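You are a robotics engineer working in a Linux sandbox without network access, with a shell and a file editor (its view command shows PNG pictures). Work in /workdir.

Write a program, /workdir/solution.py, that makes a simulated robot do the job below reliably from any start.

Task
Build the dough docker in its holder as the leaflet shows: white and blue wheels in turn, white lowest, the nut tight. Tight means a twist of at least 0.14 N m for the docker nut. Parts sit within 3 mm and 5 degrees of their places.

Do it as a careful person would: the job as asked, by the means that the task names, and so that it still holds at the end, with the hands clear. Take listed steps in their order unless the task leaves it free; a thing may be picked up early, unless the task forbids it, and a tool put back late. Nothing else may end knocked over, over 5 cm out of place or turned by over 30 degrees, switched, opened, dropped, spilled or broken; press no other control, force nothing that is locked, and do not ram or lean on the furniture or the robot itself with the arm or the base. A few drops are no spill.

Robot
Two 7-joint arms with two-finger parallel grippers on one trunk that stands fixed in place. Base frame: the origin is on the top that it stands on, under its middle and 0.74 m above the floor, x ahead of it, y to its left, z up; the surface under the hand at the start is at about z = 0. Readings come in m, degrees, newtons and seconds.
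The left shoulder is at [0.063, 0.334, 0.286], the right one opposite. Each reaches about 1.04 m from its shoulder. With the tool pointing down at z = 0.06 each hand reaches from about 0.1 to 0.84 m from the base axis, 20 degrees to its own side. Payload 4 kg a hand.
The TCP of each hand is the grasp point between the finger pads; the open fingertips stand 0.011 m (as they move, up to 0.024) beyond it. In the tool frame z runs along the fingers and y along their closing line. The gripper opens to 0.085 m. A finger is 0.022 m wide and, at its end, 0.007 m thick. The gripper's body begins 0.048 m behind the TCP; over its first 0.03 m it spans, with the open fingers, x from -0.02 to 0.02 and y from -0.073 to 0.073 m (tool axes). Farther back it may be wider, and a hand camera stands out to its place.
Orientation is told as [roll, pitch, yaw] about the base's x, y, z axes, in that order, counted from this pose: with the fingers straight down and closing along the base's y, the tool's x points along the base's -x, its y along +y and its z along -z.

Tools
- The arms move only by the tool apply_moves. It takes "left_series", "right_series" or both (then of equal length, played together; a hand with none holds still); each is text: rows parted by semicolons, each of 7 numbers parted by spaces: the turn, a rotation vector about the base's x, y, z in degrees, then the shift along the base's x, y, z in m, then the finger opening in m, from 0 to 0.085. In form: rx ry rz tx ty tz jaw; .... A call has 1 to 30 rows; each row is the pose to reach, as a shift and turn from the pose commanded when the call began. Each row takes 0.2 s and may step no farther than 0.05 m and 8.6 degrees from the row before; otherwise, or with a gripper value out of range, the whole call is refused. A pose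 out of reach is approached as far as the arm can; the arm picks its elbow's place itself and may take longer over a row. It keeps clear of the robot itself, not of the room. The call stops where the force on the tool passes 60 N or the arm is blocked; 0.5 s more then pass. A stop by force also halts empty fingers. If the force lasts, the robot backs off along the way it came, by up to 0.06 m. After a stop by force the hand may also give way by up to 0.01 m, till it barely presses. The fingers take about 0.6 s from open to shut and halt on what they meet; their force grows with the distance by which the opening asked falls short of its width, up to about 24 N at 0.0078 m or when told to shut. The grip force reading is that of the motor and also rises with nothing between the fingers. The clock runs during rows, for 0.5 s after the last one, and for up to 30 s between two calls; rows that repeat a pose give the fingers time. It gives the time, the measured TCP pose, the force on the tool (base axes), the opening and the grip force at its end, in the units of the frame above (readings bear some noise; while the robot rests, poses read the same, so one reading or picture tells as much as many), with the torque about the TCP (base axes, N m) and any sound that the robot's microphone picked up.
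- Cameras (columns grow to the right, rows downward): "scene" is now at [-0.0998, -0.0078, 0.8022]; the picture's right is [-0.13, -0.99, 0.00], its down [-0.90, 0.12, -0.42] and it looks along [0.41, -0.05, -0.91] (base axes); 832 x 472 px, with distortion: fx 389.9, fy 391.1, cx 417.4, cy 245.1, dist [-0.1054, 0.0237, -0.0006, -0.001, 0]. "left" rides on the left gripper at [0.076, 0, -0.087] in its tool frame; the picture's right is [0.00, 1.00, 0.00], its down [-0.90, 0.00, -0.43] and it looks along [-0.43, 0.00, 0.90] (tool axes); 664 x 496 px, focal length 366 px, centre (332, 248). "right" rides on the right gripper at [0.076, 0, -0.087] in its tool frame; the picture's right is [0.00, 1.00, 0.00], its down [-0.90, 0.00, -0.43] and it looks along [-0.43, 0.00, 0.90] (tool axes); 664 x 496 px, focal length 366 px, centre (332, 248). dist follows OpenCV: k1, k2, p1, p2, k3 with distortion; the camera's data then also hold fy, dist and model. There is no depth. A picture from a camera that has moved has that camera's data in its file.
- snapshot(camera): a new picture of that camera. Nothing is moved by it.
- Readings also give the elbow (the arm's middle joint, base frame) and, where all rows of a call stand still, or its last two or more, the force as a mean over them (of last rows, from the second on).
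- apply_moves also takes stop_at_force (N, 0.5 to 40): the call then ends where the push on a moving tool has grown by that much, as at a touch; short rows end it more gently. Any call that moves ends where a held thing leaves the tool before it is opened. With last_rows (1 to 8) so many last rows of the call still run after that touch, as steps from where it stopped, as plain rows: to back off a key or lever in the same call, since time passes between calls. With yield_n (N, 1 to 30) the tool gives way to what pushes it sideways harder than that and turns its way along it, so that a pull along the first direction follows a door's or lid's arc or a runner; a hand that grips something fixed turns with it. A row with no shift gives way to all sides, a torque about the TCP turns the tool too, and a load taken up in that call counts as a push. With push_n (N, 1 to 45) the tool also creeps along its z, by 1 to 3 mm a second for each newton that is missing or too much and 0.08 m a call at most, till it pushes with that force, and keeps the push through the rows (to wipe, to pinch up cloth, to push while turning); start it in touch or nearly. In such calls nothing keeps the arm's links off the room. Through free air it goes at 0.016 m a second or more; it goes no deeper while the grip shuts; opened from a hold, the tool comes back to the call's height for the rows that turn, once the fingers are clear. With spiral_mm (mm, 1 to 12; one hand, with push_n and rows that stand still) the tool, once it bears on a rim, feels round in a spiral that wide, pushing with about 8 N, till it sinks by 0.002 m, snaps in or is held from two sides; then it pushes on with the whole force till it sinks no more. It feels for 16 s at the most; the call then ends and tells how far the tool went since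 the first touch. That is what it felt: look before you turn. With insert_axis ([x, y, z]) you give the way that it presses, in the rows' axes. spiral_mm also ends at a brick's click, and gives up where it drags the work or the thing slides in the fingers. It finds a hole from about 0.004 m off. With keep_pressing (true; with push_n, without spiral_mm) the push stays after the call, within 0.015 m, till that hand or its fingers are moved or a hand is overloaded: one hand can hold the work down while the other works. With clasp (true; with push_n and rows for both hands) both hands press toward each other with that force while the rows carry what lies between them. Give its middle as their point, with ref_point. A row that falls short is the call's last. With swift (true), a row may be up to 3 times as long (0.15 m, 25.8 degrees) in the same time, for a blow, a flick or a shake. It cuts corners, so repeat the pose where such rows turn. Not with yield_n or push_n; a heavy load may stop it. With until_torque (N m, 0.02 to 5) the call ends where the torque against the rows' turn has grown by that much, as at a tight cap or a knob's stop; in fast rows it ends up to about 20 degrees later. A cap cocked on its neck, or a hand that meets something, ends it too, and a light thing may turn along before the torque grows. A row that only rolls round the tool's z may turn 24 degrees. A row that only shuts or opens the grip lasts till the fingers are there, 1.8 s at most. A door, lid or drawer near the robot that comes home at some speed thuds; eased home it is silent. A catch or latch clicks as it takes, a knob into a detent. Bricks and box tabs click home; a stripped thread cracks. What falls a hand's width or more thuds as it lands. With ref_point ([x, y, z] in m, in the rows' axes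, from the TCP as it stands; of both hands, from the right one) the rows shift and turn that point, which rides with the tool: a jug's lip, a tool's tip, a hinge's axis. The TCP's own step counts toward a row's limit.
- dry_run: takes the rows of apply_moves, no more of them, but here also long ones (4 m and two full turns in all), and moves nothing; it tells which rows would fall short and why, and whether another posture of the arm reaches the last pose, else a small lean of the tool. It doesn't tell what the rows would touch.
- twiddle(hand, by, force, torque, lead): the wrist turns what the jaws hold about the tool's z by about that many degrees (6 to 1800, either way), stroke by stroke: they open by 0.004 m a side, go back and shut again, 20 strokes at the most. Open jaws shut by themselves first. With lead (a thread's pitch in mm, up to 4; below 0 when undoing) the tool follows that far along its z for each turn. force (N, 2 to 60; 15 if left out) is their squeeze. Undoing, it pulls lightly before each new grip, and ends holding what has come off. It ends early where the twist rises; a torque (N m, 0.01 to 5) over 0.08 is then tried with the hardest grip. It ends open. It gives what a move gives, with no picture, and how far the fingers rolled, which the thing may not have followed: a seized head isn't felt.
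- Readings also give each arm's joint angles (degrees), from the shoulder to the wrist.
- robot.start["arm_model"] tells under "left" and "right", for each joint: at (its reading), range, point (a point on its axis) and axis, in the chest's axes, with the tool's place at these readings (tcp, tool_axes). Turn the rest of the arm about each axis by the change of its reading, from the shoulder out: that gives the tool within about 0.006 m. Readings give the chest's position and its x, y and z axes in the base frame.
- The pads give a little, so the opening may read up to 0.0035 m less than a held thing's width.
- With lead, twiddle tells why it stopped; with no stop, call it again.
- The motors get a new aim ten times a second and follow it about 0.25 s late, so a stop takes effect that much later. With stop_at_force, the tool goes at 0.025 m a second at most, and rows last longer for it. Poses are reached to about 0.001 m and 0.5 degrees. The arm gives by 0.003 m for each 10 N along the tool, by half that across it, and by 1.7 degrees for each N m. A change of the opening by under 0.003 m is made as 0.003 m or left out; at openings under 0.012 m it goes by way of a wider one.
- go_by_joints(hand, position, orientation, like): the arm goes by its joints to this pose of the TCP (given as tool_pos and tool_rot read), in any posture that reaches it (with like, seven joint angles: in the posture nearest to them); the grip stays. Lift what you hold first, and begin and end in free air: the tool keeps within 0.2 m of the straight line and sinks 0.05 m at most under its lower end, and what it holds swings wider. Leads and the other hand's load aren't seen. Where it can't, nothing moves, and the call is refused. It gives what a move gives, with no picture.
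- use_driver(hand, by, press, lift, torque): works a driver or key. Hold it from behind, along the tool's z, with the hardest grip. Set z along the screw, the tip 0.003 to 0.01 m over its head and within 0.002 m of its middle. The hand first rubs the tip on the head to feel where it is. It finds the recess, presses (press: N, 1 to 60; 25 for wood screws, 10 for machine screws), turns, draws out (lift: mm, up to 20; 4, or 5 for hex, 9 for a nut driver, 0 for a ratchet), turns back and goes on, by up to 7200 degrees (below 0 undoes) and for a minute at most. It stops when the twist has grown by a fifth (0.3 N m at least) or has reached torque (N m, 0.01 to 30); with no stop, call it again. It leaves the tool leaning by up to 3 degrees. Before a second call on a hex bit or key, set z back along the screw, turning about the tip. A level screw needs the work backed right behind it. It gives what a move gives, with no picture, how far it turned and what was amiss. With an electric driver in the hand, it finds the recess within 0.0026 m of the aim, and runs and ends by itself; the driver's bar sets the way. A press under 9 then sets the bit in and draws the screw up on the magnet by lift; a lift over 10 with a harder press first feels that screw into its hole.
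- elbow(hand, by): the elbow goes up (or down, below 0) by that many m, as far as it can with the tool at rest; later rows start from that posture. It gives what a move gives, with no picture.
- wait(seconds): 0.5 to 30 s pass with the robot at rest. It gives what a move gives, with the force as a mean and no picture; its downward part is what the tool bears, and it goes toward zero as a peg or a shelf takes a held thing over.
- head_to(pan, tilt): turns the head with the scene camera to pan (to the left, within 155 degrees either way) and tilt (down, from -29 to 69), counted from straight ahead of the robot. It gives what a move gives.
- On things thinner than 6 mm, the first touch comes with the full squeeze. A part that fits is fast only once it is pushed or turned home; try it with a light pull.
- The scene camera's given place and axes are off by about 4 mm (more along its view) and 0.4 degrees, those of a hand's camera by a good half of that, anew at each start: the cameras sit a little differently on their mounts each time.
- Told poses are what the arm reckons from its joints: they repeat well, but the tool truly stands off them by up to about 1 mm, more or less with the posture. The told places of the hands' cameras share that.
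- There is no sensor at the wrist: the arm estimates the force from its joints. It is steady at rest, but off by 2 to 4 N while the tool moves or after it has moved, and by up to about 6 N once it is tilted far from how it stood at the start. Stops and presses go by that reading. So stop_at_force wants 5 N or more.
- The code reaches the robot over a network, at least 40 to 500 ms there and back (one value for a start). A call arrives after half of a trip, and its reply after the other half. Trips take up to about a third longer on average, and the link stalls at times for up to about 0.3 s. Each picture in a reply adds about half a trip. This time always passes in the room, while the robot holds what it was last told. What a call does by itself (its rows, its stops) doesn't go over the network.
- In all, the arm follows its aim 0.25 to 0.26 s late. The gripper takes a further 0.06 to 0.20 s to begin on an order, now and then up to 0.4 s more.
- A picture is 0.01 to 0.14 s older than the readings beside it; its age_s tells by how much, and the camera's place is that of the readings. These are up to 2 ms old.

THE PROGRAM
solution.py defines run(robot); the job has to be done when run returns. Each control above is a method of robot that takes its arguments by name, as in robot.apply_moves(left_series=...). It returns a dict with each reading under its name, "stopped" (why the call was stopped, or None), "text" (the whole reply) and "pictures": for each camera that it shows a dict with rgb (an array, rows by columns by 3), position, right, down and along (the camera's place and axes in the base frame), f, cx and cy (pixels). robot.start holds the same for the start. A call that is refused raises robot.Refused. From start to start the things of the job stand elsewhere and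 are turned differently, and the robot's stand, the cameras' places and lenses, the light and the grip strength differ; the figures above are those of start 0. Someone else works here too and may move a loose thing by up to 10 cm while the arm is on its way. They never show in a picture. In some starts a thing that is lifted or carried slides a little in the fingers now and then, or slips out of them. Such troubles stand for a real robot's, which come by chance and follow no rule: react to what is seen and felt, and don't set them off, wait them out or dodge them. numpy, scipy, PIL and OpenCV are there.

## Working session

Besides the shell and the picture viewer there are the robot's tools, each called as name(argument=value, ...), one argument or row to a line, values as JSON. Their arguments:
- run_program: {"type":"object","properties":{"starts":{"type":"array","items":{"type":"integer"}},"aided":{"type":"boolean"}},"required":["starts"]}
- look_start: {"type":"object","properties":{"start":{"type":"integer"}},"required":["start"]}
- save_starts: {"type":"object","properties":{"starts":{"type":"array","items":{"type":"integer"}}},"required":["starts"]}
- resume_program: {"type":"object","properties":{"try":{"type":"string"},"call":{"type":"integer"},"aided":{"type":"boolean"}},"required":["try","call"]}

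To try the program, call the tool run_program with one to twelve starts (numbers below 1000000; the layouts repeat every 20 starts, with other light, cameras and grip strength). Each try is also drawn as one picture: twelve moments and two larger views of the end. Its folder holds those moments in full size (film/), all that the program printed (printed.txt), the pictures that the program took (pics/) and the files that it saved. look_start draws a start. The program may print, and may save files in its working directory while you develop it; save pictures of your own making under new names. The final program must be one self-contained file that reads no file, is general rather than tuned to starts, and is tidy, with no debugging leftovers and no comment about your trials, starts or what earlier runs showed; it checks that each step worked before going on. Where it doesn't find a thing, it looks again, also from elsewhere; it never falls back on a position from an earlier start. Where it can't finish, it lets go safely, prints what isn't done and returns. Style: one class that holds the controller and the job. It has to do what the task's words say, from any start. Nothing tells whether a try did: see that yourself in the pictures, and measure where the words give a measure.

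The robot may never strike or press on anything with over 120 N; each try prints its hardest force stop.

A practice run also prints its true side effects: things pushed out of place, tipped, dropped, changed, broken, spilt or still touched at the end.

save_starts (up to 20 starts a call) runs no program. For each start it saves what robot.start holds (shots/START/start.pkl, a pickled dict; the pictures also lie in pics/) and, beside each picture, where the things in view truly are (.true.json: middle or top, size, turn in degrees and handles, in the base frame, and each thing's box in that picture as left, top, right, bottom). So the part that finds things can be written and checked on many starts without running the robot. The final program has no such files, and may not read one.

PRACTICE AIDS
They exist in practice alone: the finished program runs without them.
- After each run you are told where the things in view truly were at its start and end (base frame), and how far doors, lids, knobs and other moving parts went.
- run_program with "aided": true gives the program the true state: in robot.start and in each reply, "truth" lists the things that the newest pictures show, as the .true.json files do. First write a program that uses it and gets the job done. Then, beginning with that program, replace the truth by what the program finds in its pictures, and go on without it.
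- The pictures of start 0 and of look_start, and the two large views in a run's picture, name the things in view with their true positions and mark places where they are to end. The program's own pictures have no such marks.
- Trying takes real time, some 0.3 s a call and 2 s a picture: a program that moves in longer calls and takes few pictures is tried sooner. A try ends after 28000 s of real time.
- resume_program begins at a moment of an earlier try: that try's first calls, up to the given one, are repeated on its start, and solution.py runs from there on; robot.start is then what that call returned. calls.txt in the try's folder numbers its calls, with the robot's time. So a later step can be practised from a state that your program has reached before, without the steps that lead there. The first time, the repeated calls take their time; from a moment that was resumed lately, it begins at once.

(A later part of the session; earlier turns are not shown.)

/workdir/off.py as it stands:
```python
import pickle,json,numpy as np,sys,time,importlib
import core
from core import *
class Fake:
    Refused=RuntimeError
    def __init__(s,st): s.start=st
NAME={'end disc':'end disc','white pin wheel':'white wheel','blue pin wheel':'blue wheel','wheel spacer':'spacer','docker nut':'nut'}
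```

```bash
cd /workdir; wc -l core.py off.py t2.py base_dev.py kin_dev.py geo.py mos.py; cat core.py
```

```text
  589 core.py
    7 off.py
   25 t2.py
   37 base_dev.py
   56 kin_dev.py
   26 geo.py
   11 mos.py
  751 total
"""Builds the dough docker in its holder: end disc, six wheels with spacers, end disc, nut.

Lengths are in metres, angles in degrees and places in the base frame unless said otherwise.
"""
from types import SimpleNamespace as Item

import cv2
import numpy as np
from scipy import ndimage
from scipy.optimize import least_squares, minimize
from scipy.spatial.transform import Rotation

# The kit. face: radius of the flat top; reach: radius over the pins; tone: its colour class.
PARTS = {
    "end disc": Item(face=0.015, reach=0.015, height=0.008, pins=0, tone="yellow"),
    "white wheel": Item(face=0.017, reach=0.028, height=0.010, pins=12, tone="grey"),
    "blue wheel": Item(face=0.017, reach=0.028, height=0.010, pins=8, tone="blue"),
    "spacer": Item(face=0.010, reach=0.010, height=0.010, pins=0, tone="grey"),
    "nut": Item(face=0.013, reach=0.013, height=0.012, pins=0, tone="grey"),
}
STACK = ["end disc", "white wheel", "spacer", "blue wheel", "spacer", "white wheel", "spacer",
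         "blue wheel", "spacer", "white wheel", "spacer", "blue wheel", "end disc"]
BORE = 0.0046           # radius of the parts' holes
SHOULDER_Z = 0.038      # the stack begins here
TIP_Z = 0.179           # top of the axle
TIP_RADIUS = 0.0034
KIT_RADIUS = 0.47       # things farther from the axle than this belong to other kits

# Solids as (middle, half size, rounding about the upright), about the axle's foot.
HOLDER = [((0, -0.0695, 0.007), (0.035, 0.102, 0.007), 0),       # base plate
          ((0, -0.122, 0.053), (0.021, 0.045, 0.053), 0),        # cradle
          ((0, -0.138, 0.097), (0.013, 0.060, 0.013), 0),        # handle
          ((0, -0.045, 0.051), (0.004, 0.040, 0.051), 0),        # crank
          ((0, 0, 0.019), (0, 0, 0.019), 0.020),                 # socket
          ((0, 0, TIP_Z / 2), (0, 0, TIP_Z / 2), 0.005)]         # axle
MAST = [((0, 0, 0.04), (0, 0, 0.04), 0.052),
        ((-0.015, 0, 0.088), (0.088, 0.026, 0.014), 0),
        ((-0.02, 0, 0.43), (0.005, 0, 0.33), 0.024)]
LEAFLET = Item(width=0.42, length=0.306, lean=30)

HANDS = ("left", "right")
TOOL_DOWN = np.diag([-1.0, 1.0, -1.0])
UP = np.array([0.0, 0.0, 1.0])
UPPER_ARM, FOREARM, WRIST_TO_TCP = 0.4208, 0.3143, 0.3095
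OPEN = 0.085
TRAVEL_Z = 0.235        # TCP height at which a held part clears the axle
HOVER = 0.045           # height over the grip from which a part is looked at
PALM = 0.042            # the axle's tip may come this far behind the TCP


class Stuck(Exception):
    """A step could not be done."""


class DockerBuilder:
    """The controller (arm model, clearance, motion, vision) and the job."""

    def __init__(self, robot):
        self.robot = robot
        self.state = robot.start
        self.arms = {hand: self.read_arm_model(hand) for hand in HANDS}
        self.aim = {hand: self.tool_pose(hand) for hand in HANDS}
        self.jaw = {hand: OPEN for hand in HANDS}
        self.held = {hand: None for hand in HANDS}
        self.mounts = {}        # camera -> correction of its told place
        self.holder = None      # x, y, yaw of the axle's foot
        self.leaflet = None     # x, y, yaw of the middle of its lower edge
        self.clutter = None     # distance field of walls and other people's things
        self.tip = None         # x, y of the axle's tip
        self.parts = []         # loose parts as last seen
        self.placed = 0         # how many of STACK are on the axle

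    # ------------------------------------------------------------------ geometry

    @staticmethod
    def turn(axis, degrees):
        return Rotation.from_euler(axis, degrees, degrees=True).as_matrix()

    def attitude(self, yaw, tilt=0.0):
        """Tool axes for a yaw and a tilt about the fingers' closing line."""
        return self.turn("z", yaw) @ self.turn("y", tilt) @ TOOL_DOWN

    @staticmethod
    def circle(radius, count, z=0.0):
        angle = np.arange(count) * 2 * np.pi / count
        return np.stack([radius * np.cos(angle), radius * np.sin(angle), np.full(count, z)], -1)

    @staticmethod
    def grid(*axes):
        return np.stack(np.meshgrid(*axes, indexing="ij"), -1).astype(float)

    @staticmethod
    def placed_at(poses, points):
        """Points of a thing that stands on the table, for one or many (x, y, yaw)."""
        x, y, yaw = np.moveaxis(np.asarray(poses)[..., None, :], -1, 0)
        cos, sin = np.cos(np.radians(yaw)), np.sin(np.radians(yaw))
        u, v, w = np.asarray(points, float).T
        return np.stack([x + cos * u - sin * v, y + sin * u + cos * v, w + 0 * x], -1)

    @staticmethod
    def finger_reach(gap):
        """How far the fingertips stand beyond the TCP at this opening."""
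        return np.sqrt(0.057 ** 2 - (gap / 2 - 0.005) ** 2) - 0.0325

    def stack_top(self, count=None):
        count = self.placed if count is None else count
        return SHOULDER_Z + sum(PARTS[kind].height for kind in STACK[:count])

    # ------------------------------------------------------------------ arm model

    def read_arm_model(self, hand):
        model = self.state["arm_model"][hand]
        axes, origin = np.array(self.state["chest axes"]).T, np.array(self.state["chest position"])
        joint_axes = np.array(model["axis"]) @ axes.T
        points = np.array(model["point"]) @ axes.T + origin
        return Item(at=np.array(model["at"]), limits=np.array(model["range"]), points=points,
                    axes=joint_axes / np.linalg.norm(joint_axes, axis=1, keepdims=True),
                    tcp=axes @ model["tcp"] + origin, tool=axes @ np.array(model["tool_axes"]).T,
                    shoulder=np.r_[points[0, :2], points[1, 2]], sense=np.sign(joint_axes[0, 2]))

    def forward(self, hand, joints):
        """TCP, tool axes, joint points and joint axes for rows of joint angles."""
        arm = self.arms[hand]
        change = np.radians(np.atleast_2d(joints) - arm.at)
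        rot, shift = np.tile(np.eye(3), (len(change), 1, 1)), 0.0
        points, axes = [], []
        for i in range(7):
            points.append(rot @ arm.points[i] + shift)
            axes.append(rot @ arm.axes[i])
            rot = rot @ Rotation.from_rotvec(np.outer(change[:, i], arm.axes[i])).as_matrix()
            shift = points[-1] - rot @ arm.points[i]
        return rot @ arm.tcp + shift, rot @ arm.tool, np.stack(points, 1), np.stack(axes, 1)

    def inverse(self, hand, places, attitudes):
        """Elbow-up joint angles for rows of tool poses, and which of them can be reached."""
        arm = self.arms[hand]
        places = np.reshape(places, (-1, 3))
        attitudes = np.broadcast_to(attitudes, (len(places), 3, 3))
        x, y, z = (places - WRIST_TO_TCP * attitudes[:, :, 2] - arm.shoulder).T
        span, bearing = np.sqrt(x * x + y * y + z * z), np.arctan2(y, x)
        elbow = np.arccos(np.clip((span ** 2 - UPPER_ARM ** 2 - FOREARM ** 2)
                                  / (2 * UPPER_ARM * FOREARM), -1, 0.99))
        pitch = np.arctan2(np.hypot(x, y), z) - np.arctan2(FOREARM * np.sin(elbow),
                                                           UPPER_ARM + FOREARM * np.cos(elbow))
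        outward = np.cos(bearing) * attitudes[:, 0, 2] + np.sin(bearing) * attitudes[:, 1, 2]
        yaw = np.arctan2(-attitudes[:, 0, 1], attitudes[:, 1, 1])
        joints = np.degrees(np.stack(
            [arm.sense * bearing, pitch, 0 * x, elbow, 0 * x, np.pi - pitch - elbow - np.arcsin(outward),
             (arm.sense * (yaw - bearing)) % (2 * np.pi) - np.pi], 1))
        freedom = np.array([1, 1, 0.1, 1, 1, 1, 1])
        for _ in range(15):
            tcp, tool, points, axes = self.forward(hand, joints)
            error = np.c_[places - tcp, 0.3 * Rotation.from_matrix(attitudes @ tool.swapaxes(1, 2)).as_rotvec()]
            miss = np.linalg.norm(error, axis=1)
            if miss.max() < 1e-4:
                break
            jac = np.concatenate([np.cross(axes, tcp[:, None] - points), 0.3 * axes], 2).swapaxes(1, 2) * freedom
            step = freedom * (jac.swapaxes(1, 2) @ np.linalg.solve(
                jac @ jac.swapaxes(1, 2) + 2e-5 * np.eye(6), error[..., None]))[..., 0]
            joints += np.degrees(step * np.minimum(1, 0.3 / (np.abs(step).max(1, keepdims=True) + 1e-9)))
        slack = np.minimum(joints - arm.limits[:, 0], arm.limits[:, 1] - joints) - [5, 5, 5, 2, 5, 5, 6]
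        return joints, (miss < 5e-4) & (slack.min(1) > 0) & (joints[:, 3] > 22) & (np.abs(joints[:, 4]) < 80)

    def body(self, hand, joints, gap, load=None):
        """Balls (middles for each row of joint angles, radii) that cover arm, hand and load."""
        tip, balls = self.finger_reach(gap), []
        for side in (-1, 1):
            balls += [(x, side * (gap / 2 + 0.0035), tip - 0.0035, 0.004) for x in (-0.0075, 0, 0.0075)]
            balls += [(x, side * (gap / 2 + 0.0065), tip - back, 0.008)
                      for x in (-0.005, 0.005) for back in (0.013, 0.025, 0.038)]
            balls += [(x, side * y, z, 0.014) for x in (-0.006, 0.006) for y, z in
                      np.linspace((gap / 2 + 0.024, tip - 0.05), (0.052 + gap / 10, -0.07), 3)]
            balls += [(0, side * 0.018, -0.072, 0.028), (0.055, side * 0.025, -0.165, 0.032)]
        balls += [(0, 0, -back, 0.049) for back in (0.11, 0.15, 0.19, 0.23, 0.27)]
        balls += [(0.081, 0, -0.098, 0.023), (0.052, 0, -0.11, 0.02)]
        if load:
            rim = self.circle(PARTS[load.kind].reach - 0.005, 8) @ load.level.T + load.middle
            balls += [(*point, 0.0055) for point in rim]
        balls = np.array(balls)
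        tcp, tool, points, _ = self.forward(hand, joints)
        links = [points[:, a] + share * (points[:, b] - points[:, a])
                 for a, b, shares in ((1, 3, (0.42, 0.56, 0.7, 0.85, 1)), (3, 5, (0.2, 0.4, 0.6, 0.8, 1)))
                 for share in shares]
        middles = np.concatenate([tcp[:, None] + balls[:, :3] @ tool.swapaxes(1, 2), np.stack(links, 1)], 1)
        return middles, np.r_[balls[:, 3], np.full(len(links), 0.06)]

    def standing_body(self, hand):
        middles, radii = self.body(hand, self.joints(hand), self.gap(hand))
        shoulder, elbow = self.arms[hand].shoulder, np.array(self.state[hand + "_elbow"])
        root = [shoulder + share * (elbow - shoulder) for share in (0, 0.14, 0.28)]
        return np.r_[middles[0], root], np.r_[radii, 0.065, 0.065, 0.065]

    # ------------------------------------------------------------------ clearance

    def solids(self):
        """The fixed things as (axes, middle, half size, rounding)."""
        solids = [(np.eye(3), *solid) for solid in MAST]
        solids += [(np.eye(3), (*arm.shoulder[:2], 0.165), (0, 0, 0.165), 0.05) for arm in self.arms.values()]
        if self.holder is None:
            return solids + [(np.eye(3), (0.6, 0, 0.12), (0.4, 1, 0.12), 0)]
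        shapes = list(HOLDER)
        if self.placed:
            shapes.append(((0, 0, self.stack_top() / 2), (0, 0, self.stack_top() / 2), 0.029))
        solids += [(self.turn("z", self.holder[2]), self.placed_at(self.holder, [middle])[0], half, rounding)
                   for middle, half, rounding in shapes]
        if self.leaflet is not None:
            axes = self.turn("z", self.leaflet[2]) @ self.turn("y", LEAFLET.lean)
            middle = np.r_[self.leaflet[:2], 0] + axes @ (0.03, 0, LEAFLET.length / 2)
            solids.append((axes, middle, (0.03, LEAFLET.width / 2, LEAFLET.length / 2), 0))
        return solids

    def clearance(self, hand, joints, gap, load=None, parts=(), other_arm=None):
        """The least distance between the arm and anything but the table, for rows of joint angles."""
        middles, radii = self.body(hand, joints, gap, load)
        solids = self.solids()
        for part in parts:
            shape = PARTS[part.kind]
            solids.append((np.eye(3), (*part.xy, part.top / 2), (0, 0, part.top / 2), shape.reach))
        distance = np.full(middles.shape[:2], 1.0)
        for axes, middle, half, rounding in solids:
            x, y, z = np.moveaxis(np.maximum(np.abs((middles - middle) @ axes) - half, 0), -1, 0)
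            distance = np.minimum(distance, np.hypot(np.maximum(np.hypot(x, y) - rounding, 0), z))
        if self.clutter is not None:
            cells = np.moveaxis((middles - self.clutter.origin) / self.clutter.cell, -1, 0)
            distance = np.minimum(distance, ndimage.map_coordinates(self.clutter.field, cells, order=1, mode="nearest"))
        other = self.other(hand)
        for middle, radius in zip(*(self.standing_body(other) if other_arm is None else other_arm)):
            if radius > 0.013:
                distance = np.minimum(distance, np.linalg.norm(middles - middle, axis=-1) - radius - 0.015)
        return (distance - radii).min(1)

    # ------------------------------------------------------------------ readings and motion

    @staticmethod
    def other(hand):
        return HANDS[1 - HANDS.index(hand)]

    def tool_pose(self, hand):
        return np.array(self.state[hand + "_tool_pos"]), self.turn("xyz", self.state[hand + "_tool_rot"]) @ TOOL_DOWN

    def joints(self, hand):
        return np.array(self.state[hand + "_joint angles"])

    def gap(self, hand):
        return self.state[hand + "_finger_gap"]

    def call(self, control, **arguments):
        reply = getattr(self.robot, control)(**arguments)
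        self.state = {**self.state, **reply}
        return reply

    def slide(self, hand, place=None, attitude=None, jaw=None, step=0.03, rest=0, **options):
        """Moves the tool along a straight line. Tells whether it got there without a stop."""
        start, start_attitude = self.aim[hand]
        place = start if place is None else np.array(place, float)
        attitude = start_attitude if attitude is None else attitude
        if jaw is not None:
            self.jaw[hand] = float(np.clip(jaw, 0, OPEN))
        shift = place - start
        spin = Rotation.from_matrix(attitude @ start_attitude.T).as_rotvec(degrees=True)
        length = np.linalg.norm(shift)
        count = int(np.clip(np.ceil(max(length / step, np.linalg.norm(spin) / 6)), 1, 30 - rest))
        shares = np.r_[np.arange(1, count + 1) / count, np.ones(rest)]
        rows = "; ".join(" ".join(f"{value:.5f}" for value in (*spin * share, *shift * share, self.jaw[hand]))
                         for share in shares)
        stopped = self.call("apply_moves", **{hand + "_series": rows}, **options)["stopped"]
        reached = self.tool_pose(hand)[0]
        if stopped and length > 1e-4:
            place = start + shift * ((reached - start) @ shift) / length ** 2
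        off = np.linalg.norm(reached - place)
        self.aim[hand] = (reached if stopped and off > 0.002 else place), attitude
        return not stopped and off < 0.004

    def rise(self, hand, z=TRAVEL_Z):
        """Draws the tool back along its own axis until it is at this height."""
< truncated lines 285-351 >
... = shot["rgb"].astype(np.float32)
        logs = np.log(cv2.GaussianBlur(rgb, (0, 0), 0.8) + 4)
        red, blue, light = logs[..., 0] - logs[..., 1], logs[..., 2] - logs[..., 1], logs.mean(2)
        table = (red + blue < -0.2) & (np.abs(red + 0.1) < 0.2) & (np.abs(blue + 0.25) < 0.25) & (light > 4)
        if not table.any():
            table = light > 0
        for _ in range(3):
            red, blue = red - np.median(red[table]), blue - np.median(blue[table])
            table = np.hypot(red, blue) <= max(0.05, np.hypot(red, blue).min())
        light -= np.median(light[table])

        def ramp(value, zero, one):
            return np.clip((value - zero) / (one - zero), 0, 1).astype(np.float32)

        dark = ramp(light, -0.75, -1.05)
        plain = ramp(np.abs(red - blue), 0.26, 0.18) * ramp(red + blue, 0.62, 0.48)
        tones = {"table": ramp(np.hypot(red, blue), 0.11, 0.06) * (1 - dark),
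                 "grey": np.maximum(ramp(red + blue, 0.06, 0.19), dark) * plain,
                 "yellow": ramp(-blue - red, 0.08, 0.25) * ramp(red, 0.12, 0.2),
                 "blue": ramp(blue - red, 0.3, 0.6) * ramp(blue, 0.2, 0.35),
                 "warm": ramp(red, 0.2, 0.35) * ramp(-blue - red, 0.25, 0.08),
                 "red": ramp(red, 0.65, 0.85), "light": light.astype(np.float32)}
        soft = cv2.GaussianBlur(rgb, (0, 0), 0.6)
        mean = soft.mean(2, keepdims=True)
        return Item(camera=camera, tones=tones, edges=mean + 2.5 * (soft - mean), size=rgb.shape[:2],
                    place=np.array(shot["position"]), axes=np.array([shot["right"], shot["down"], shot["along"]]).T,
                    focal=np.array([shot["f"], shot.get("fy", shot["f"])]), middle=np.array([shot["cx"], shot["cy"]]),
                    dist=shot.get("dist"), bodies=[self.standing_body(hand) for hand in HANDS])

    def camera_pose(self, picture, mount=None):
        mount = self.mounts.get(picture.camera, np.zeros(6)) if mount is None else mount
        return picture.place + picture.axes @ mount[:3], picture.axes @ Rotation.from_rotvec(mount[3:]).as_matrix()

    def project(self, picture, points, mount=None):
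        place, axes = self.camera_pose(picture, mount)
        x, y, z = np.moveaxis((points - place) @ axes, -1, 0)
        z = np.maximum(z, np.maximum(np.hypot(x, y) / 2, 1e-4))
        x, y = x / z, y / z
        if picture.dist is not None:
            k1, k2, p1, p2, k3 = picture.dist
            r2 = x * x + y * y
            gain = 1 + r2 * (k1 + r2 * (k2 + r2 * k3))
            x, y = (x * gain + 2 * p1 * x * y + p2 * (r2 + 2 * x * x),
                    y * gain + p1 * (r2 + 2 * y * y) + 2 * p2 * x * y)
        return np.stack([x, y], -1) * picture.focal + picture.middle

    def sample(self, picture, layer, points, outside=0.0):
        """A layer of the picture where these points (rows by columns by 3) show in it."""
        pixels = self.project(picture, points).astype(np.float32)
        return cv2.remap(layer, pixels, None, cv2.INTER_LINEAR, borderValue=(outside,) * 3)

    def hidden(self, picture, fixtures=True):
        """1 where the robot, the holder or the leaflet covers the picture."""
        corners = self.grid((-1, 1), (-1, 1), (-1, 1)).reshape(-1, 3)
        ball = np.r_[corners / np.sqrt(3), np.eye(3), -np.eye(3)] * 1.15
        place, axes = self.camera_pose(picture)
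        hulls = [middle + radius * ball for middles, radii in picture.bodies for middle, radius in zip(middles, radii)
                 if (middle - place) @ axes[:, 2] > radius + 0.01]
        solids = self.solids() if fixtures else self.solids()[:len(MAST) + len(HANDS)]
        for solid_axes, middle, half, rounding in solids:
            hull = (corners * half)[:, None] + self.circle(rounding + 0.002, 12)
            hull = middle + hull.reshape(-1, 3) @ solid_axes.T
            hull[:, 2] = np.clip(hull[:, 2], 0, place[2] - 0.1)
            if ((hull - place) @ axes[:, 2]).max() > 0.05:
                hulls.append(hull)
        mask = np.zeros(picture.size, np.uint8)
        for hull in hulls:
            cv2.fillConvexPoly(mask, cv2.convexHull(np.round(self.project(picture, hull)).astype(np.int32)), 1)
        return mask.astype(np.float32)

    # ------------------------------------------------------------------ finding the fixed things

    def match(self, picture, template, poses):
        """The (x, y, yaw) at or near these poses where (layer, points, weight) fit best, and the fit."""
        def fit(candidates):
            return sum(weight * self.sample(picture, layer, self.placed_at(candidates, points)).mean(1)
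                       for layer, points, weight in template)

        poses = poses.reshape(-1, 3)
        best = poses[np.argmax(np.concatenate([fit(chunk) for chunk in np.array_split(poses, len(poses) // 8000 + 1)]))]
        for size in (1, 0.5, 0.25, 0.1):
            steps = np.arange(-4, 5) * size
            poses = best + self.grid(steps * 0.004, steps * 0.004, steps * 1.5).reshape(-1, 3)
            fits = fit(poses)
            best = poses[np.argmax(fits)]
        return best, fits.max()

    def find_fixtures(self, picture):
        """Finds the holder by its wooden plate and red handle, and the leaflet behind it."""
        def rim(grow, z):
            ys, xs = np.linspace(-0.165, 0.026, 12), np.linspace(-0.03, 0.03, 5)
            return ([(-0.035 - grow, y, 0 if grow > 0 else z) for y in ys]
                    + [(0.035 + grow, y, z) for y in ys[-3:]]
                    + [(x, y, z) for x in xs for y in (0.0325 + grow, -0.1715 - grow)])

        def blurred(tone, sigma):
            return cv2.GaussianBlur(picture.tones[tone], (0, 0), sigma)

        handle = [(0, y, 0.1) for y in np.linspace(-0.19, -0.087, 8)]
        warm, red, table = blurred("warm", 1), blurred("red", 1), blurred("table", 1)
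        rough = [(warm, rim(-0.012, 0.014)[::2], 1), (warm, rim(0.014, 0.014)[::2], -1), (red, handle, 1)]
        start = self.holder if self.holder is not None else self.match(picture, rough, self.grid(
            np.arange(0.15, 0.65, 0.012), np.arange(-0.5, 0.5, 0.012), np.arange(-180, 180, 10)))[0]
        holder, fit = self.match(picture, [(warm, rim(-0.003, 0.007), 1), (warm, rim(0.003, 0.007), -1),
                                           (red, handle, 0.5)], start)
        if fit < 0.8:
            return False
        self.holder = holder

        def border(grow):
            half, lean = LEAFLET.width / 2, self.turn("y", LEAFLET.lean)
            lower = [(-grow, y, 0) for y in np.linspace(0.01 - half, half - 0.01, 20)]
            return lower + [lean @ (0, side * (half + grow), z) for side in (-1, 1) for z in np.linspace(0.01, 0.12, 6)]

        start = self.match(picture, [(table, border(0.012), 1), (table, border(-0.012), -1)], holder + self.grid(
            np.arange(0.03, 0.3, 0.01), np.arange(-0.3, 0.2, 0.01), np.arange(-30, 31, 3) - holder[2]))[0]
        leaflet, fit = self.match(picture, [(table, border(0.004), 1), (table, border(-0.004), -1)], start)
        self.leaflet = leaflet if fit > 0.3 else None
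        return True

    def map_clutter(self, picture):
        """Takes whatever else stands on the table as tall as its outline in the picture allows."""
        cell, origin = 0.01, np.array([-0.1, -0.95, 0.0])
        floor = origin + cell * self.grid(np.arange(100), np.arange(190), [0])[:, :, 0]
        hidden = cv2.dilate(self.hidden(picture), np.ones((11, 11)))
        table = cv2.blur(picture.tones["table"], (3, 3))
        unseen = self.sample(picture, hidden, floor, 1) > 0.1
        taken = (self.sample(picture, table, floor) < 0.5) & ~unseen & (floor[..., 0] > 0.02)
        labels, count = ndimage.label(taken)
        small = ndimage.sum(taken, labels, np.arange(count + 1)) < 70
        taken &= ~(small[labels] & (np.linalg.norm(floor[..., :2] - self.holder[:2], axis=-1) < KIT_RADIUS - 0.05))
        walls = taken & (ndimage.sum(taken, labels, np.arange(count + 1)) > 400)[labels]
        distance, nearest = ndimage.distance_transform_edt(unseen, return_indices=True)
        guessed = walls[tuple(nearest)] & (distance < 15)
        layers = [taken | guessed]
        for z in np.arange(1, 45) * cell:
            layers.append(layers[-1] & (self.sample(picture, table, floor + z * UP) < 0.5))
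        field = ndimage.distance_transform_edt(~np.stack(layers, -1), sampling=cell) - cell / 2
        self.clutter = Item(origin=origin, cell=cell, field=field, bare=~(layers[0] | unseen))

    # ------------------------------------------------------------------ finding the parts

    def fit_ring(self, picture, rims, guess, window, level=np.eye(3), depth=0.0):
        """Where the rims (radius, height, only its near half) line up best with the picture's edges.

        The ring lies in the x, y plane of level; it is sought within window of guess in that plane,
        and within depth along the line of sight. Gives its place and the mean contrast of the rims.
        """
        eye = self.camera_pose(picture)[0] - guess
        pixel = np.linalg.norm(eye) / picture.focal[0]
        outer, inner = [], []
        for radius, height, near_half in rims:
            way = self.circle(1, int(np.clip(radius * 5000, 32, 72)))
            if near_half:
                way = way[way @ (level.T @ eye) > 0.3 * np.linalg.norm((level.T @ eye)[:2])]
            outer.append(way * (radius + 0.9 * pixel) + height * UP)
            inner.append(way * (radius - 0.9 * pixel) + height * UP)
        probes = np.stack([np.concatenate(outer), np.concatenate(inner)]) @ level.T
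        moves = np.array([level[:, 0], level[:, 1], eye / np.linalg.norm(eye)])

        def contrast(shifts):
            out, inside = (self.sample(picture, picture.edges, (guess + shifts @ moves)[:, None] + side)
                           for side in probes)
            step = np.linalg.norm(out - inside, axis=-1) / (out + inside + 40).mean(-1)
            return np.tanh(step / 0.35).mean(1)

        steps = np.arange(-np.ceil(window / pixel), np.ceil(window / pixel) + 1) * pixel
        shifts = self.grid(steps, steps, np.linspace(-depth, depth, 5) if depth else [0]).reshape(-1, 3)
        best = shifts[np.argmax(contrast(shifts))]
        for size in (0.4, 0.15, 0.06):
            steps = np.arange(-3, 4) * size * pixel
            shifts = best + self.grid(steps, steps, steps * 5 if depth else [0]).reshape(-1, 3)
            fits = contrast(shifts)
            best = shifts[np.argmax(fits)]
        return guess + best @ moves, fits.max()

    @staticmethod
    def rims(kind):
        shape = PARTS[kind]
        rims = [(shape.face, 0, False), (BORE, 0, False)]
        return rims if shape.pins else rims + [(shape.face, -shape.height, True)]

    def pin_angle(self, picture, kind, xy):
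        shape = PARTS[kind]
        rings = np.array([self.circle(radius, 96) for radius in (0.021, 0.023, 0.025)]) + (*xy, shape.height / 2)
        wave = np.fft.fft(self.sample(picture, picture.tones[shape.tone], rings).sum(0))[shape.pins]
        return -np.degrees(np.angle(wave)) / shape.pins

    def detect(self, picture):
        """The parts that lie flat in the picture, and a test whether a place on the table shows in it."""
        close = picture.camera != "scene"
        place = self.camera_pose(picture)[0]
        cell, span = (0.00125, min(0.5, 1.5 * place[2])) if close else (0.002, 0.7)
        steps = np.arange(-span, span, cell)
        plane = self.grid(steps + (place[0] if close else 0.4), steps + place[1], [0.01])[:, :, 0]
        shown = 1 - self.sample(picture, self.hidden(picture), plane, 1)
        shown[np.linalg.norm(plane - place, axis=-1) > 1.9 * place[2]] = 0
        radius = np.linalg.norm(self.grid(*[np.arange(-30, 31) * cell] * 2), axis=-1)

        def ring_mean(layer, inner, outer):
            ring = ((radius >= inner) & (radius <= outer)).astype(np.float32)
            share = cv2.filter2D(shown, -1, ring / ring.sum())
            return cv2.filter2D(layer * shown, -1, ring / ring.sum()) / np.maximum(share, 0.05), share

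        tones = {tone: self.sample(picture, picture.tones[tone], plane)
                 for tone in ("table", "grey", "yellow", "blue", "light")}
        peaks = []
        for kind, shape in PARTS.items():
            face, face_shown = ring_mean(tones[shape.tone], 0.0055, shape.face - 0.0005)
            around, around_shown = ring_mean(tones[shape.tone], shape.reach + 0.0015, shape.reach + 0.006)
            table = ring_mean(tones["table"], shape.reach + 0.004, shape.reach + 0.009)[0]
            score = (face - around) * (face_shown > 0.6) * (around_shown > 0.4) * (table > 0.35)
            if shape.pins:
                score *= np.clip(ring_mean(tones[shape.tone], 0.019, 0.025)[0] / 0.2, 0, 1)
            elif shape.tone == "grey" and not close:
                dark = ring_mean(tones["light"], 0.004, 0.009)[0] - ring_mean(tones["light"], 0.02, 0.03)[0] < -0.55
                score *= np.where(dark == (kind == "spacer"), 1.2, 0.7)
            for index in np.argwhere((score == cv2.dilate(score, np.ones((9, 9)))) & (score > 0.45)):
                peaks.append((score[tuple(index)] + 0.2 * bool(shape.pins), kind, plane[tuple(index)]))
        found = []
        for score, kind, point in sorted(peaks, key=lambda peak: -peak[0]):
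            shape = PARTS[kind]
            point = place + (point - place) * (place[2] - shape.height) / (place[2] - point[2])
            if any(np.linalg.norm(point[:2] - part.xy) < 0.9 * (shape.face + PARTS[part.kind].face) for part in found):
                continue
            contrast = 0.0
            if close:
                point, contrast = self.fit_ring(picture, self.rims(kind), point, 0.005)
            found.append(Item(kind=kind, xy=point[:2], top=shape.height, score=score, contrast=contrast,
                              angle=self.pin_angle(picture, kind, point[:2]) if shape.pins else 0.0,
                              range=np.linalg.norm(point - place), pixel=self.project(picture, point), failures=0))
        plain = cv2.erode(shown, (radius < 0.016).astype(np.uint8), borderValue=0)

        def shows(xy):
            index = np.round((xy - plane[0, 0, :2]) / cell).astype(int)
            return bool((index >= 0).all() and (index < len(steps)).all() and plain[tuple(index)] > 0.9)

        return [part for part in found if self.ours(part.xy)], shows

    def ours(self, xy):
        """Whether a part here can belong to this kit: near the holder, or where the table was bare."""
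        if np.linalg.norm(xy - self.holder[:2]) < KIT_RADIUS:
            return True
        if self.clutter is None:
            return False
        row, column = np.round((xy - self.clutter.origin[:2]) / self.clutter.cell).astype(int)
        patch = self.clutter.bare[max(row - 1, 0):max(row + 2, 0), max(column - 1, 0):max(column + 2, 0)]
        return patch.size == 9 and patch.all()
```

```bash
cd /workdir; cat off.py t2.py base_dev.py kin_dev.py geo.py mos.py; ls runs
```

```text
import pickle,json,numpy as np,sys,time,importlib
import core
from core import *
class Fake:
    Refused=RuntimeError
    def __init__(s,st): s.start=st
NAME={'end disc':'end disc','white pin wheel':'white wheel','blue pin wheel':'blue wheel','wheel spacer':'spacer','docker nut':'nut'}
from off import *
from PIL import Image
np.set_printoptions(precision=1,suppress=True)
for s in range(20):
    st=pickle.load(open(f'shots/{s}/start.pkl','rb')); b=DockerBuilder(Fake(st))
    th=json.load(open(f'shots/{s}/pics/000_scene.true.json'))['things']
    t=time.time();p=b.develop('scene',st['pictures']['scene']);ok=b.find_fixtures(p);t1=time.time()-t
    fr=[x for x in th if x['name']=='docker frame'][0]['centre'];lf=[x for x in th if x['name']=='leaflet']
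    t=time.time();b.map_clutter(p);t2=time.time()-t
    out=f"{s} {ok} holder {(b.holder[:2]-[fr[0],fr[1]+0.089])*1000} {b.holder[2]:.1f}"
    if lf and b.leaflet is not None: out+=f" leaf {(b.leaflet[:2]-[lf[0]['centre'][0]-0.0965,lf[0]['centre'][1]])*1000} {b.leaflet[2]-lf[0]['yaw']-90:.1f}"
    T=[(NAME[x['name']],np.array(x['centre'][:2]),x['yaw']) for x in th if x['name'] in NAME]
    for cn in ('scene','left','right'):
        t=time.time();p=b.develop(cn,st['pictures'][cn]);found,shows=b.detect(p);t3=time.time()-t
        for k,xy,yaw in T:
            m=[f for f in found if np.linalg.norm(f.xy-xy)<0.02]
            if not m:
                if cn=='scene' or shows(xy): out+=f" |{cn} MISS {k} {xy.tolist()} shown={shows(xy)}"
            elif m[0].kind!=k: out+=f" |{cn} {k} as {m[0].kind}"
            elif PARTS[k].pins:
                per=360/PARTS[k].pins;e=(m[0].angle-yaw+per/2)%per-per/2
                if abs(e)>5: out+=f" |{cn} ang {k} {e:.0f}"
        for f in found:
            if min(np.linalg.norm(f.xy-xy) for k,xy,_ in T)>0.02: out+=f" |{cn} FALSE {f.kind} {f.xy.round(3).tolist()} {f.score:.2f}"
    print(out,f"t {t1:.1f} {t2:.1f} {t3:.1f}")
import numpy as np, pickle, time
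from PIL import Image
from scipy.spatial.transform import Rotation as Rot
R0=np.diag([-1.,1.,-1.])
class Dev:
    def __init__(s,robot):
        s.r=robot; s.last=robot.start; s.n=0
        s.jaw={h:min(0.085,robot.start[h+'_finger_gap']) for h in('left','right')}
        s.cmd={h:s.pose(h) for h in('left','right')}
    def pose(s,h):
        return np.array(s.last[h+'_tool_pos']),Rot.from_euler('xyz',s.last[h+'_tool_rot'],degrees=True)
    def move(s,h,p=None,rpy=None,jaw=None,step=0.04,hold=0,**kw):
        p0,r0=s.cmd[h]
        p=p0 if p is None else np.array(p,float)
        r=r0 if rpy is None else Rot.from_euler('xyz',rpy,degrees=True)
        if jaw is not None: s.jaw[h]=jaw
        rv=np.degrees((r*r0.inv()).as_rotvec()); d=p-p0
        n=max(1,int(np.ceil(max(np.linalg.norm(d)/step,np.linalg.norm(rv)/8))))
        assert n<=30
        rows=[np.r_[rv*k/n,d*k/n,s.jaw[h]] for k in list(range(1,n+1))+[n]*hold]
        s.last=s.r.apply_moves(**{h+'_series':';'.join(' '.join(f'{v:.5f}' for v in q) for q in rows)},**kw)
        s.cmd[h]=(p,r)
        if s.last['stopped'] and np.linalg.norm(d)>1e-5:
            u=d/np.linalg.norm(d); s.cmd[h]=(p0+u*((s.pose(h)[0]-p0)@u),r)
        if 'push_n' in kw: s.cmd[h]=(s.pose(h)[0],r)
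        s.show(h)
        return s.last
    def show(s,h):
        L=s.last
        print(L['t'],h,L[h+'_tool_pos'],L[h+'_tool_rot'],'err',((s.pose(h)[0]-s.cmd[h][0])*1000).round(1),'F',L[h+'_contact_force'],'gap',L[h+'_finger_gap'],L[h+'_gripper_force'],(L['stopped'] or '')[:s.n or 40])
        x=[l for l in L['text'].split('\n') if not l.startswith(('left','right','chest','head','t:','stopped','stops so'))]
        if x: print('   >>',x)
    def snap(s,c,name):
        o=s.r.snapshot(camera=c); p=o['pictures'][c]
        Image.fromarray(p['rgb']).save(name+'.png')
        pickle.dump(o,open(name+'.pkl','wb'))
        return o
def rot(rpy): return Rot.from_euler('xyz',rpy,degrees=True).as_matrix()
class Kin:
    def __init__(s,st,h):
        m=st['arm_model'][h]; s.h=h
        s.at=np.radians(m['at']); s.rng=np.array(m['range'])
        A=np.array(st['chest axes']).T
        s.pt=np.array(m['point'])@A.T+st['chest position']; s.ax=np.array(m['axis'])@A.T; s.ax/=np.linalg.norm(s.ax,axis=1)[:,None]
        s.tcp=A@m['tcp']+st['chest position']; s.R=A@np.array(m['tool_axes']).T
    def fk(s,q):
        Rs=Rot.from_rotvec(s.ax*(np.radians(q)-s.at)[:,None]).as_matrix()
        R=np.eye(3);t=np.zeros(3);P=[];A=[]
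        for i in range(7):
            P.append(R@s.pt[i]+t);A.append(R@s.ax[i])
            t=t+R@(s.pt[i]-Rs[i]@s.pt[i]);R=R@Rs[i]
        return R@s.tcp+t,R@s.R,np.array(P),np.array(A)
    def ik(s,p,rpy,q3=0):
        R=rot(rpy)@R0; sg=1 if s.h=='right' else -1
        w=np.array(p)-0.3095*R[:,2]; d=w-np.array([s.pt[0][0],s.pt[0][1],s.pt[1][2]])
        az=np.degrees(np.arctan2(d[1],d[0])); r=np.hypot(d[0],d[1]); L=np.hypot(r,d[2])
        a,b=0.4208,0.3143
        q4=np.degrees(np.arccos(np.clip((L*L-a*a-b*b)/(2*a*b),-1,0.99)))
        q2=90-np.degrees(np.arctan2(d[2],r))-np.degrees(np.arccos(np.clip((a*a+L*L-b*b)/(2*a*L),-1,1)))
        q=np.array([sg*az,q2,q3,q4,0,180-q2-q4,(sg*(rpy[2]-az))%360-180])
        for it in range(40):
            t,Rt,P,A=s.fk(q)
            e=np.r_[p-t,0.3*Rot.from_matrix(R@Rt.T).as_rotvec()]
            if np.linalg.norm(e)<1e-4: break
            J=np.vstack([np.cross(A,t-P).T,0.3*A.T]); J[:,2]*=0.1
            dq=J.T@np.linalg.solve(J@J.T+1e-5*np.eye(6),e); dq[2]*=0.1
            q+=np.degrees(dq*min(1,0.3/np.abs(dq).max()))
        return q,np.linalg.norm(e)
def goto(d,h,p,rpy):
    q,e=Kin(d.r.start,h).ik(np.array(p),rpy)
    d.last=d.r.go_by_joints(hand=h,position=[float(v) for v in p],orientation=[float(v) for v in rpy],like=[float(v) for v in q]); d.cmd[h]=(np.array(p,float),Rot.from_euler("xyz",rpy,degrees=True)); d.show(h)
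def fine(d,h,p,rpy,n=2):
    for i in range(n): d.move(h,p,rpy)
def extra(o):
    print('   >>',[l for l in o['text'].split('\n') if not l.startswith(('left_','right_','chest','head','t:'))])
def truth(o,near):
    for t in o.get('truth',[]):
        if np.hypot(t['centre'][0]-near[0],t['centre'][1]-near[1])<0.03 or (t['name']=='docker frame' and (t['tilt'] or t['yaw']!=-90)): print('      T',t['name'],t['centre'],t['yaw'],t['tilt'],t['foot_top_z'])
def find(o,name,near):
    c=[t for t in o['truth'] if name in t['name']]
    return min(c,key=lambda t:np.hypot(t['centre'][0]-near[0],t['centre'][1]-near[1]))
def pick(d,h,name,near,yaw,z,op,tag,dx=0):
    goto(d,h,[*near,0.22],[0,0,yaw])
    d.move(h,[*near,0.08],jaw=op)
    c=np.array(near)
    for k in range(6):
        t=find(d.snap(h,tag+'0'),name,c); c2=np.array(t['centre'][:2])
        if k and np.linalg.norm(c2-c)<0.0005: break
        c=c2; d.move(h,[*c,0.06])
    c=c+dx*np.array([np.cos(np.radians(yaw)),np.sin(np.radians(yaw))])
    d.move(h,[*c,0.04]); d.move(h,[*c,z],step=0.005,stop_at_force=8); d.snap(h,tag+'1')
    d.move(h,jaw=0.0); truth(d.snap(h,tag+'2'),c)
    d.move(h,[*c,0.23]); truth(d.snap(h,tag+'3'),c)
import numpy as np,cv2,pickle,json
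def project(c,P):
    d=np.asarray(P,float)-np.asarray(c['position'])
    z=d@np.asarray(c['along']); x=d@np.asarray(c['right'])/z; y=d@np.asarray(c['down'])/z
    if c.get('dist') is not None:
        k1,k2,p1,p2,k3=c['dist']; r2=x*x+y*y; g=1+r2*(k1+r2*(k2+r2*k3))
        x,y=x*g+2*p1*x*y+p2*(r2+2*x*x),y*g+p1*(r2+2*y*y)+2*p2*x*y
    return np.stack([c['f']*x+c['cx'],c.get('fy',c['f'])*y+c['cy']],-1)
def ray(c,uv):
    K=np.array([[c['f'],0,c['cx']],[0,c.get('fy',c['f']),c['cy']],[0,0,1]])
    n=cv2.undistortPoints(np.array(uv,float).reshape(-1,1,2),K,np.array(c.get('dist',np.zeros(5)),float)).reshape(-1,2)
    return n[:,:1]*np.asarray(c['right'])+n[:,1:]*np.asarray(c['down'])+np.asarray(c['along'])
def hit(c,uv,val,ax=2):
    d=ray(c,uv); p=np.asarray(c['position']); return p+d*((val-p[ax])/d[:,ax])[:,None]
def ortho(c,x0,x1,y0,y1,res,z=0):
    xs=np.arange(x1,x0,-res); ys=np.arange(y1,y0,-res)
    X,Y=np.meshgrid(xs,ys,indexing='ij')
    uv=project(c,np.stack([X,Y,np.full_like(X,z)],-1)).astype(np.float32)
    return cv2.remap(c['rgb'],uv[...,0],uv[...,1],cv2.INTER_LINEAR)
def load(p):
    o=pickle.load(open(p,'rb')); return list(o['pictures'].values())[0]
def tri(obs):
    A=np.zeros((3,3));b=np.zeros(3)
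    for c,uv in obs:
        d=ray(c,[uv])[0];d/=np.linalg.norm(d);M=np.eye(3)-np.outer(d,d);A+=M;b+=M@c['position']
    p=np.linalg.solve(A,b);return p.round(4),np.round([np.abs(project(c,p)-uv).max() for c,uv in obs],1)
import sys
from PIL import Image
def mos(files,out,cols=2,rot=False,scale=1,crop=None):
    ims=[Image.open(f).convert('RGB') for f in files]
    if crop: ims=[i.crop(crop) for i in ims]
    if rot: ims=[i.rotate(180) for i in ims]
    if scale!=1: ims=[i.resize((int(i.width*scale),int(i.height*scale)),Image.LANCZOS) for i in ims]
    w=max(i.width for i in ims);h=max(i.height for i in ims)
    M=Image.new('RGB',(w*cols,h*((len(ims)+cols-1)//cols)))
    for k,i in enumerate(ims): M.paste(i,((k%cols)*w,(k//cols)*h))
    M.save(out)
002_start0
003_start0
004_start0
005_start0
006_start0
007_start0
008_start0
```

```bash
cd /workdir; sed -n 280,356p core.py
```

```text
            self.slide(hand, place + attitude[:, 2] * (z - place[2]) / attitude[2, 2])

    def park_joints(self, hand):
        return np.array([-20.0 if hand == "left" else 0.0, -4, 0, 84, 0, 100, 0])

    def route_clearance(self, hand, route):
        path = np.concatenate([np.linspace(a, b, 25) for a, b in zip([self.joints(hand)] + route, route)])
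        room = self.clearance(hand, path, self.gap(hand), self.held[hand])
        return room.min() - min(room[0], room[-1], 0.02) + 0.004

    def go(self, hand, goal):
        """Takes the arm to these joint angles, by a detour where the direct way isn't clear."""
        here = self.joints(hand)
        routes = [[goal]]
        for share in (0.5, 0.2, 0.8):
            for lift in (8, 18):
                routes.append([here + share * (goal - here) + [0, -lift, 0, 0, 0, lift, 0], goal])
        routes += [[np.r_[self.park_joints(hand)[:6], wrist], goal] for wrist in (here[6], goal[6])]
        for route in routes:
            if self.route_clearance(hand, route) > 0 and all(self.go_straight(hand, stop) for stop in route):
                return True
            if self.held[hand] and not self.holds(hand):
                break
        return False

    def go_straight(self, hand, joints, pose=None):
        place, attitude = pose or (value[0] for value in self.forward(hand, joints)[:2])
        angles = Rotation.from_matrix(attitude @ TOOL_DOWN).as_euler("xyz", degrees=True)
        try:
            stopped = self.call("go_by_joints", hand=hand, position=place.tolist(), orientation=angles.tolist(),
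                                like=joints.tolist())["stopped"]
        except self.robot.Refused:
            return False
        arrived = not stopped and np.linalg.norm(self.tool_pose(hand)[0] - place) < 0.003
        self.aim[hand] = (place, attitude) if arrived else self.tool_pose(hand)
        return arrived

    def travel(self, hand, place, attitude):
        """Takes the hand to a pose in free air, with the other arm out of the way."""
        joints, reachable = self.inverse(hand, place, attitude)
        return bool(reachable[0]) and self.park(self.other(hand)) and self.go(hand, joints[0])

    def park(self, hand):
        goal = self.park_joints(hand)
        if np.abs(self.joints(hand) - goal)[[1, 3, 5]].max() < 3 and abs(self.joints(hand)[0] - goal[0]) < 10:
            return True
        self.rise(hand)
        goal[6] = np.clip(self.joints(hand)[6], -90, 90)
        return self.go(hand, goal)

    def holds(self, hand):
        """Whether the fingers are still held apart by the part they took."""
        load = self.held[hand]
        return load is not None and -0.007 < self.gap(hand) - 2 * PARTS[load.kind].reach < 0.003

    # ------------------------------------------------------------------ cameras

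    def take(self, camera):
        return self.develop(camera, self.call("snapshot", camera=camera)["pictures"][camera])

    def develop(self, camera, shot):
        """A picture with its camera's data and its colours as they differ from the table's."""
        rgb = shot["rgb"].astype(np.float32)
        logs = np.log(cv2.GaussianBlur(rgb, (0, 0), 0.8) + 4)
        red, blue, light = logs[..., 0] - logs[..., 1], logs[..., 2] - logs[..., 1], logs.mean(2)
        table = (red + blue < -0.2) & (np.abs(red + 0.1) < 0.2) & (np.abs(blue + 0.25) < 0.25) & (light > 4)
        if not table.any():
            table = light > 0
        for _ in range(3):
            red, blue = red - np.median(red[table]), blue - np.median(blue[table])
            table = np.hypot(red, blue) <= max(0.05, np.hypot(red, blue).min())
        light -= np.median(light[table])

        def ramp(value, zero, one):
            return np.clip((value - zero) / (one - zero), 0, 1).astype(np.float32)

        dark = ramp(light, -0.75, -1.05)
```

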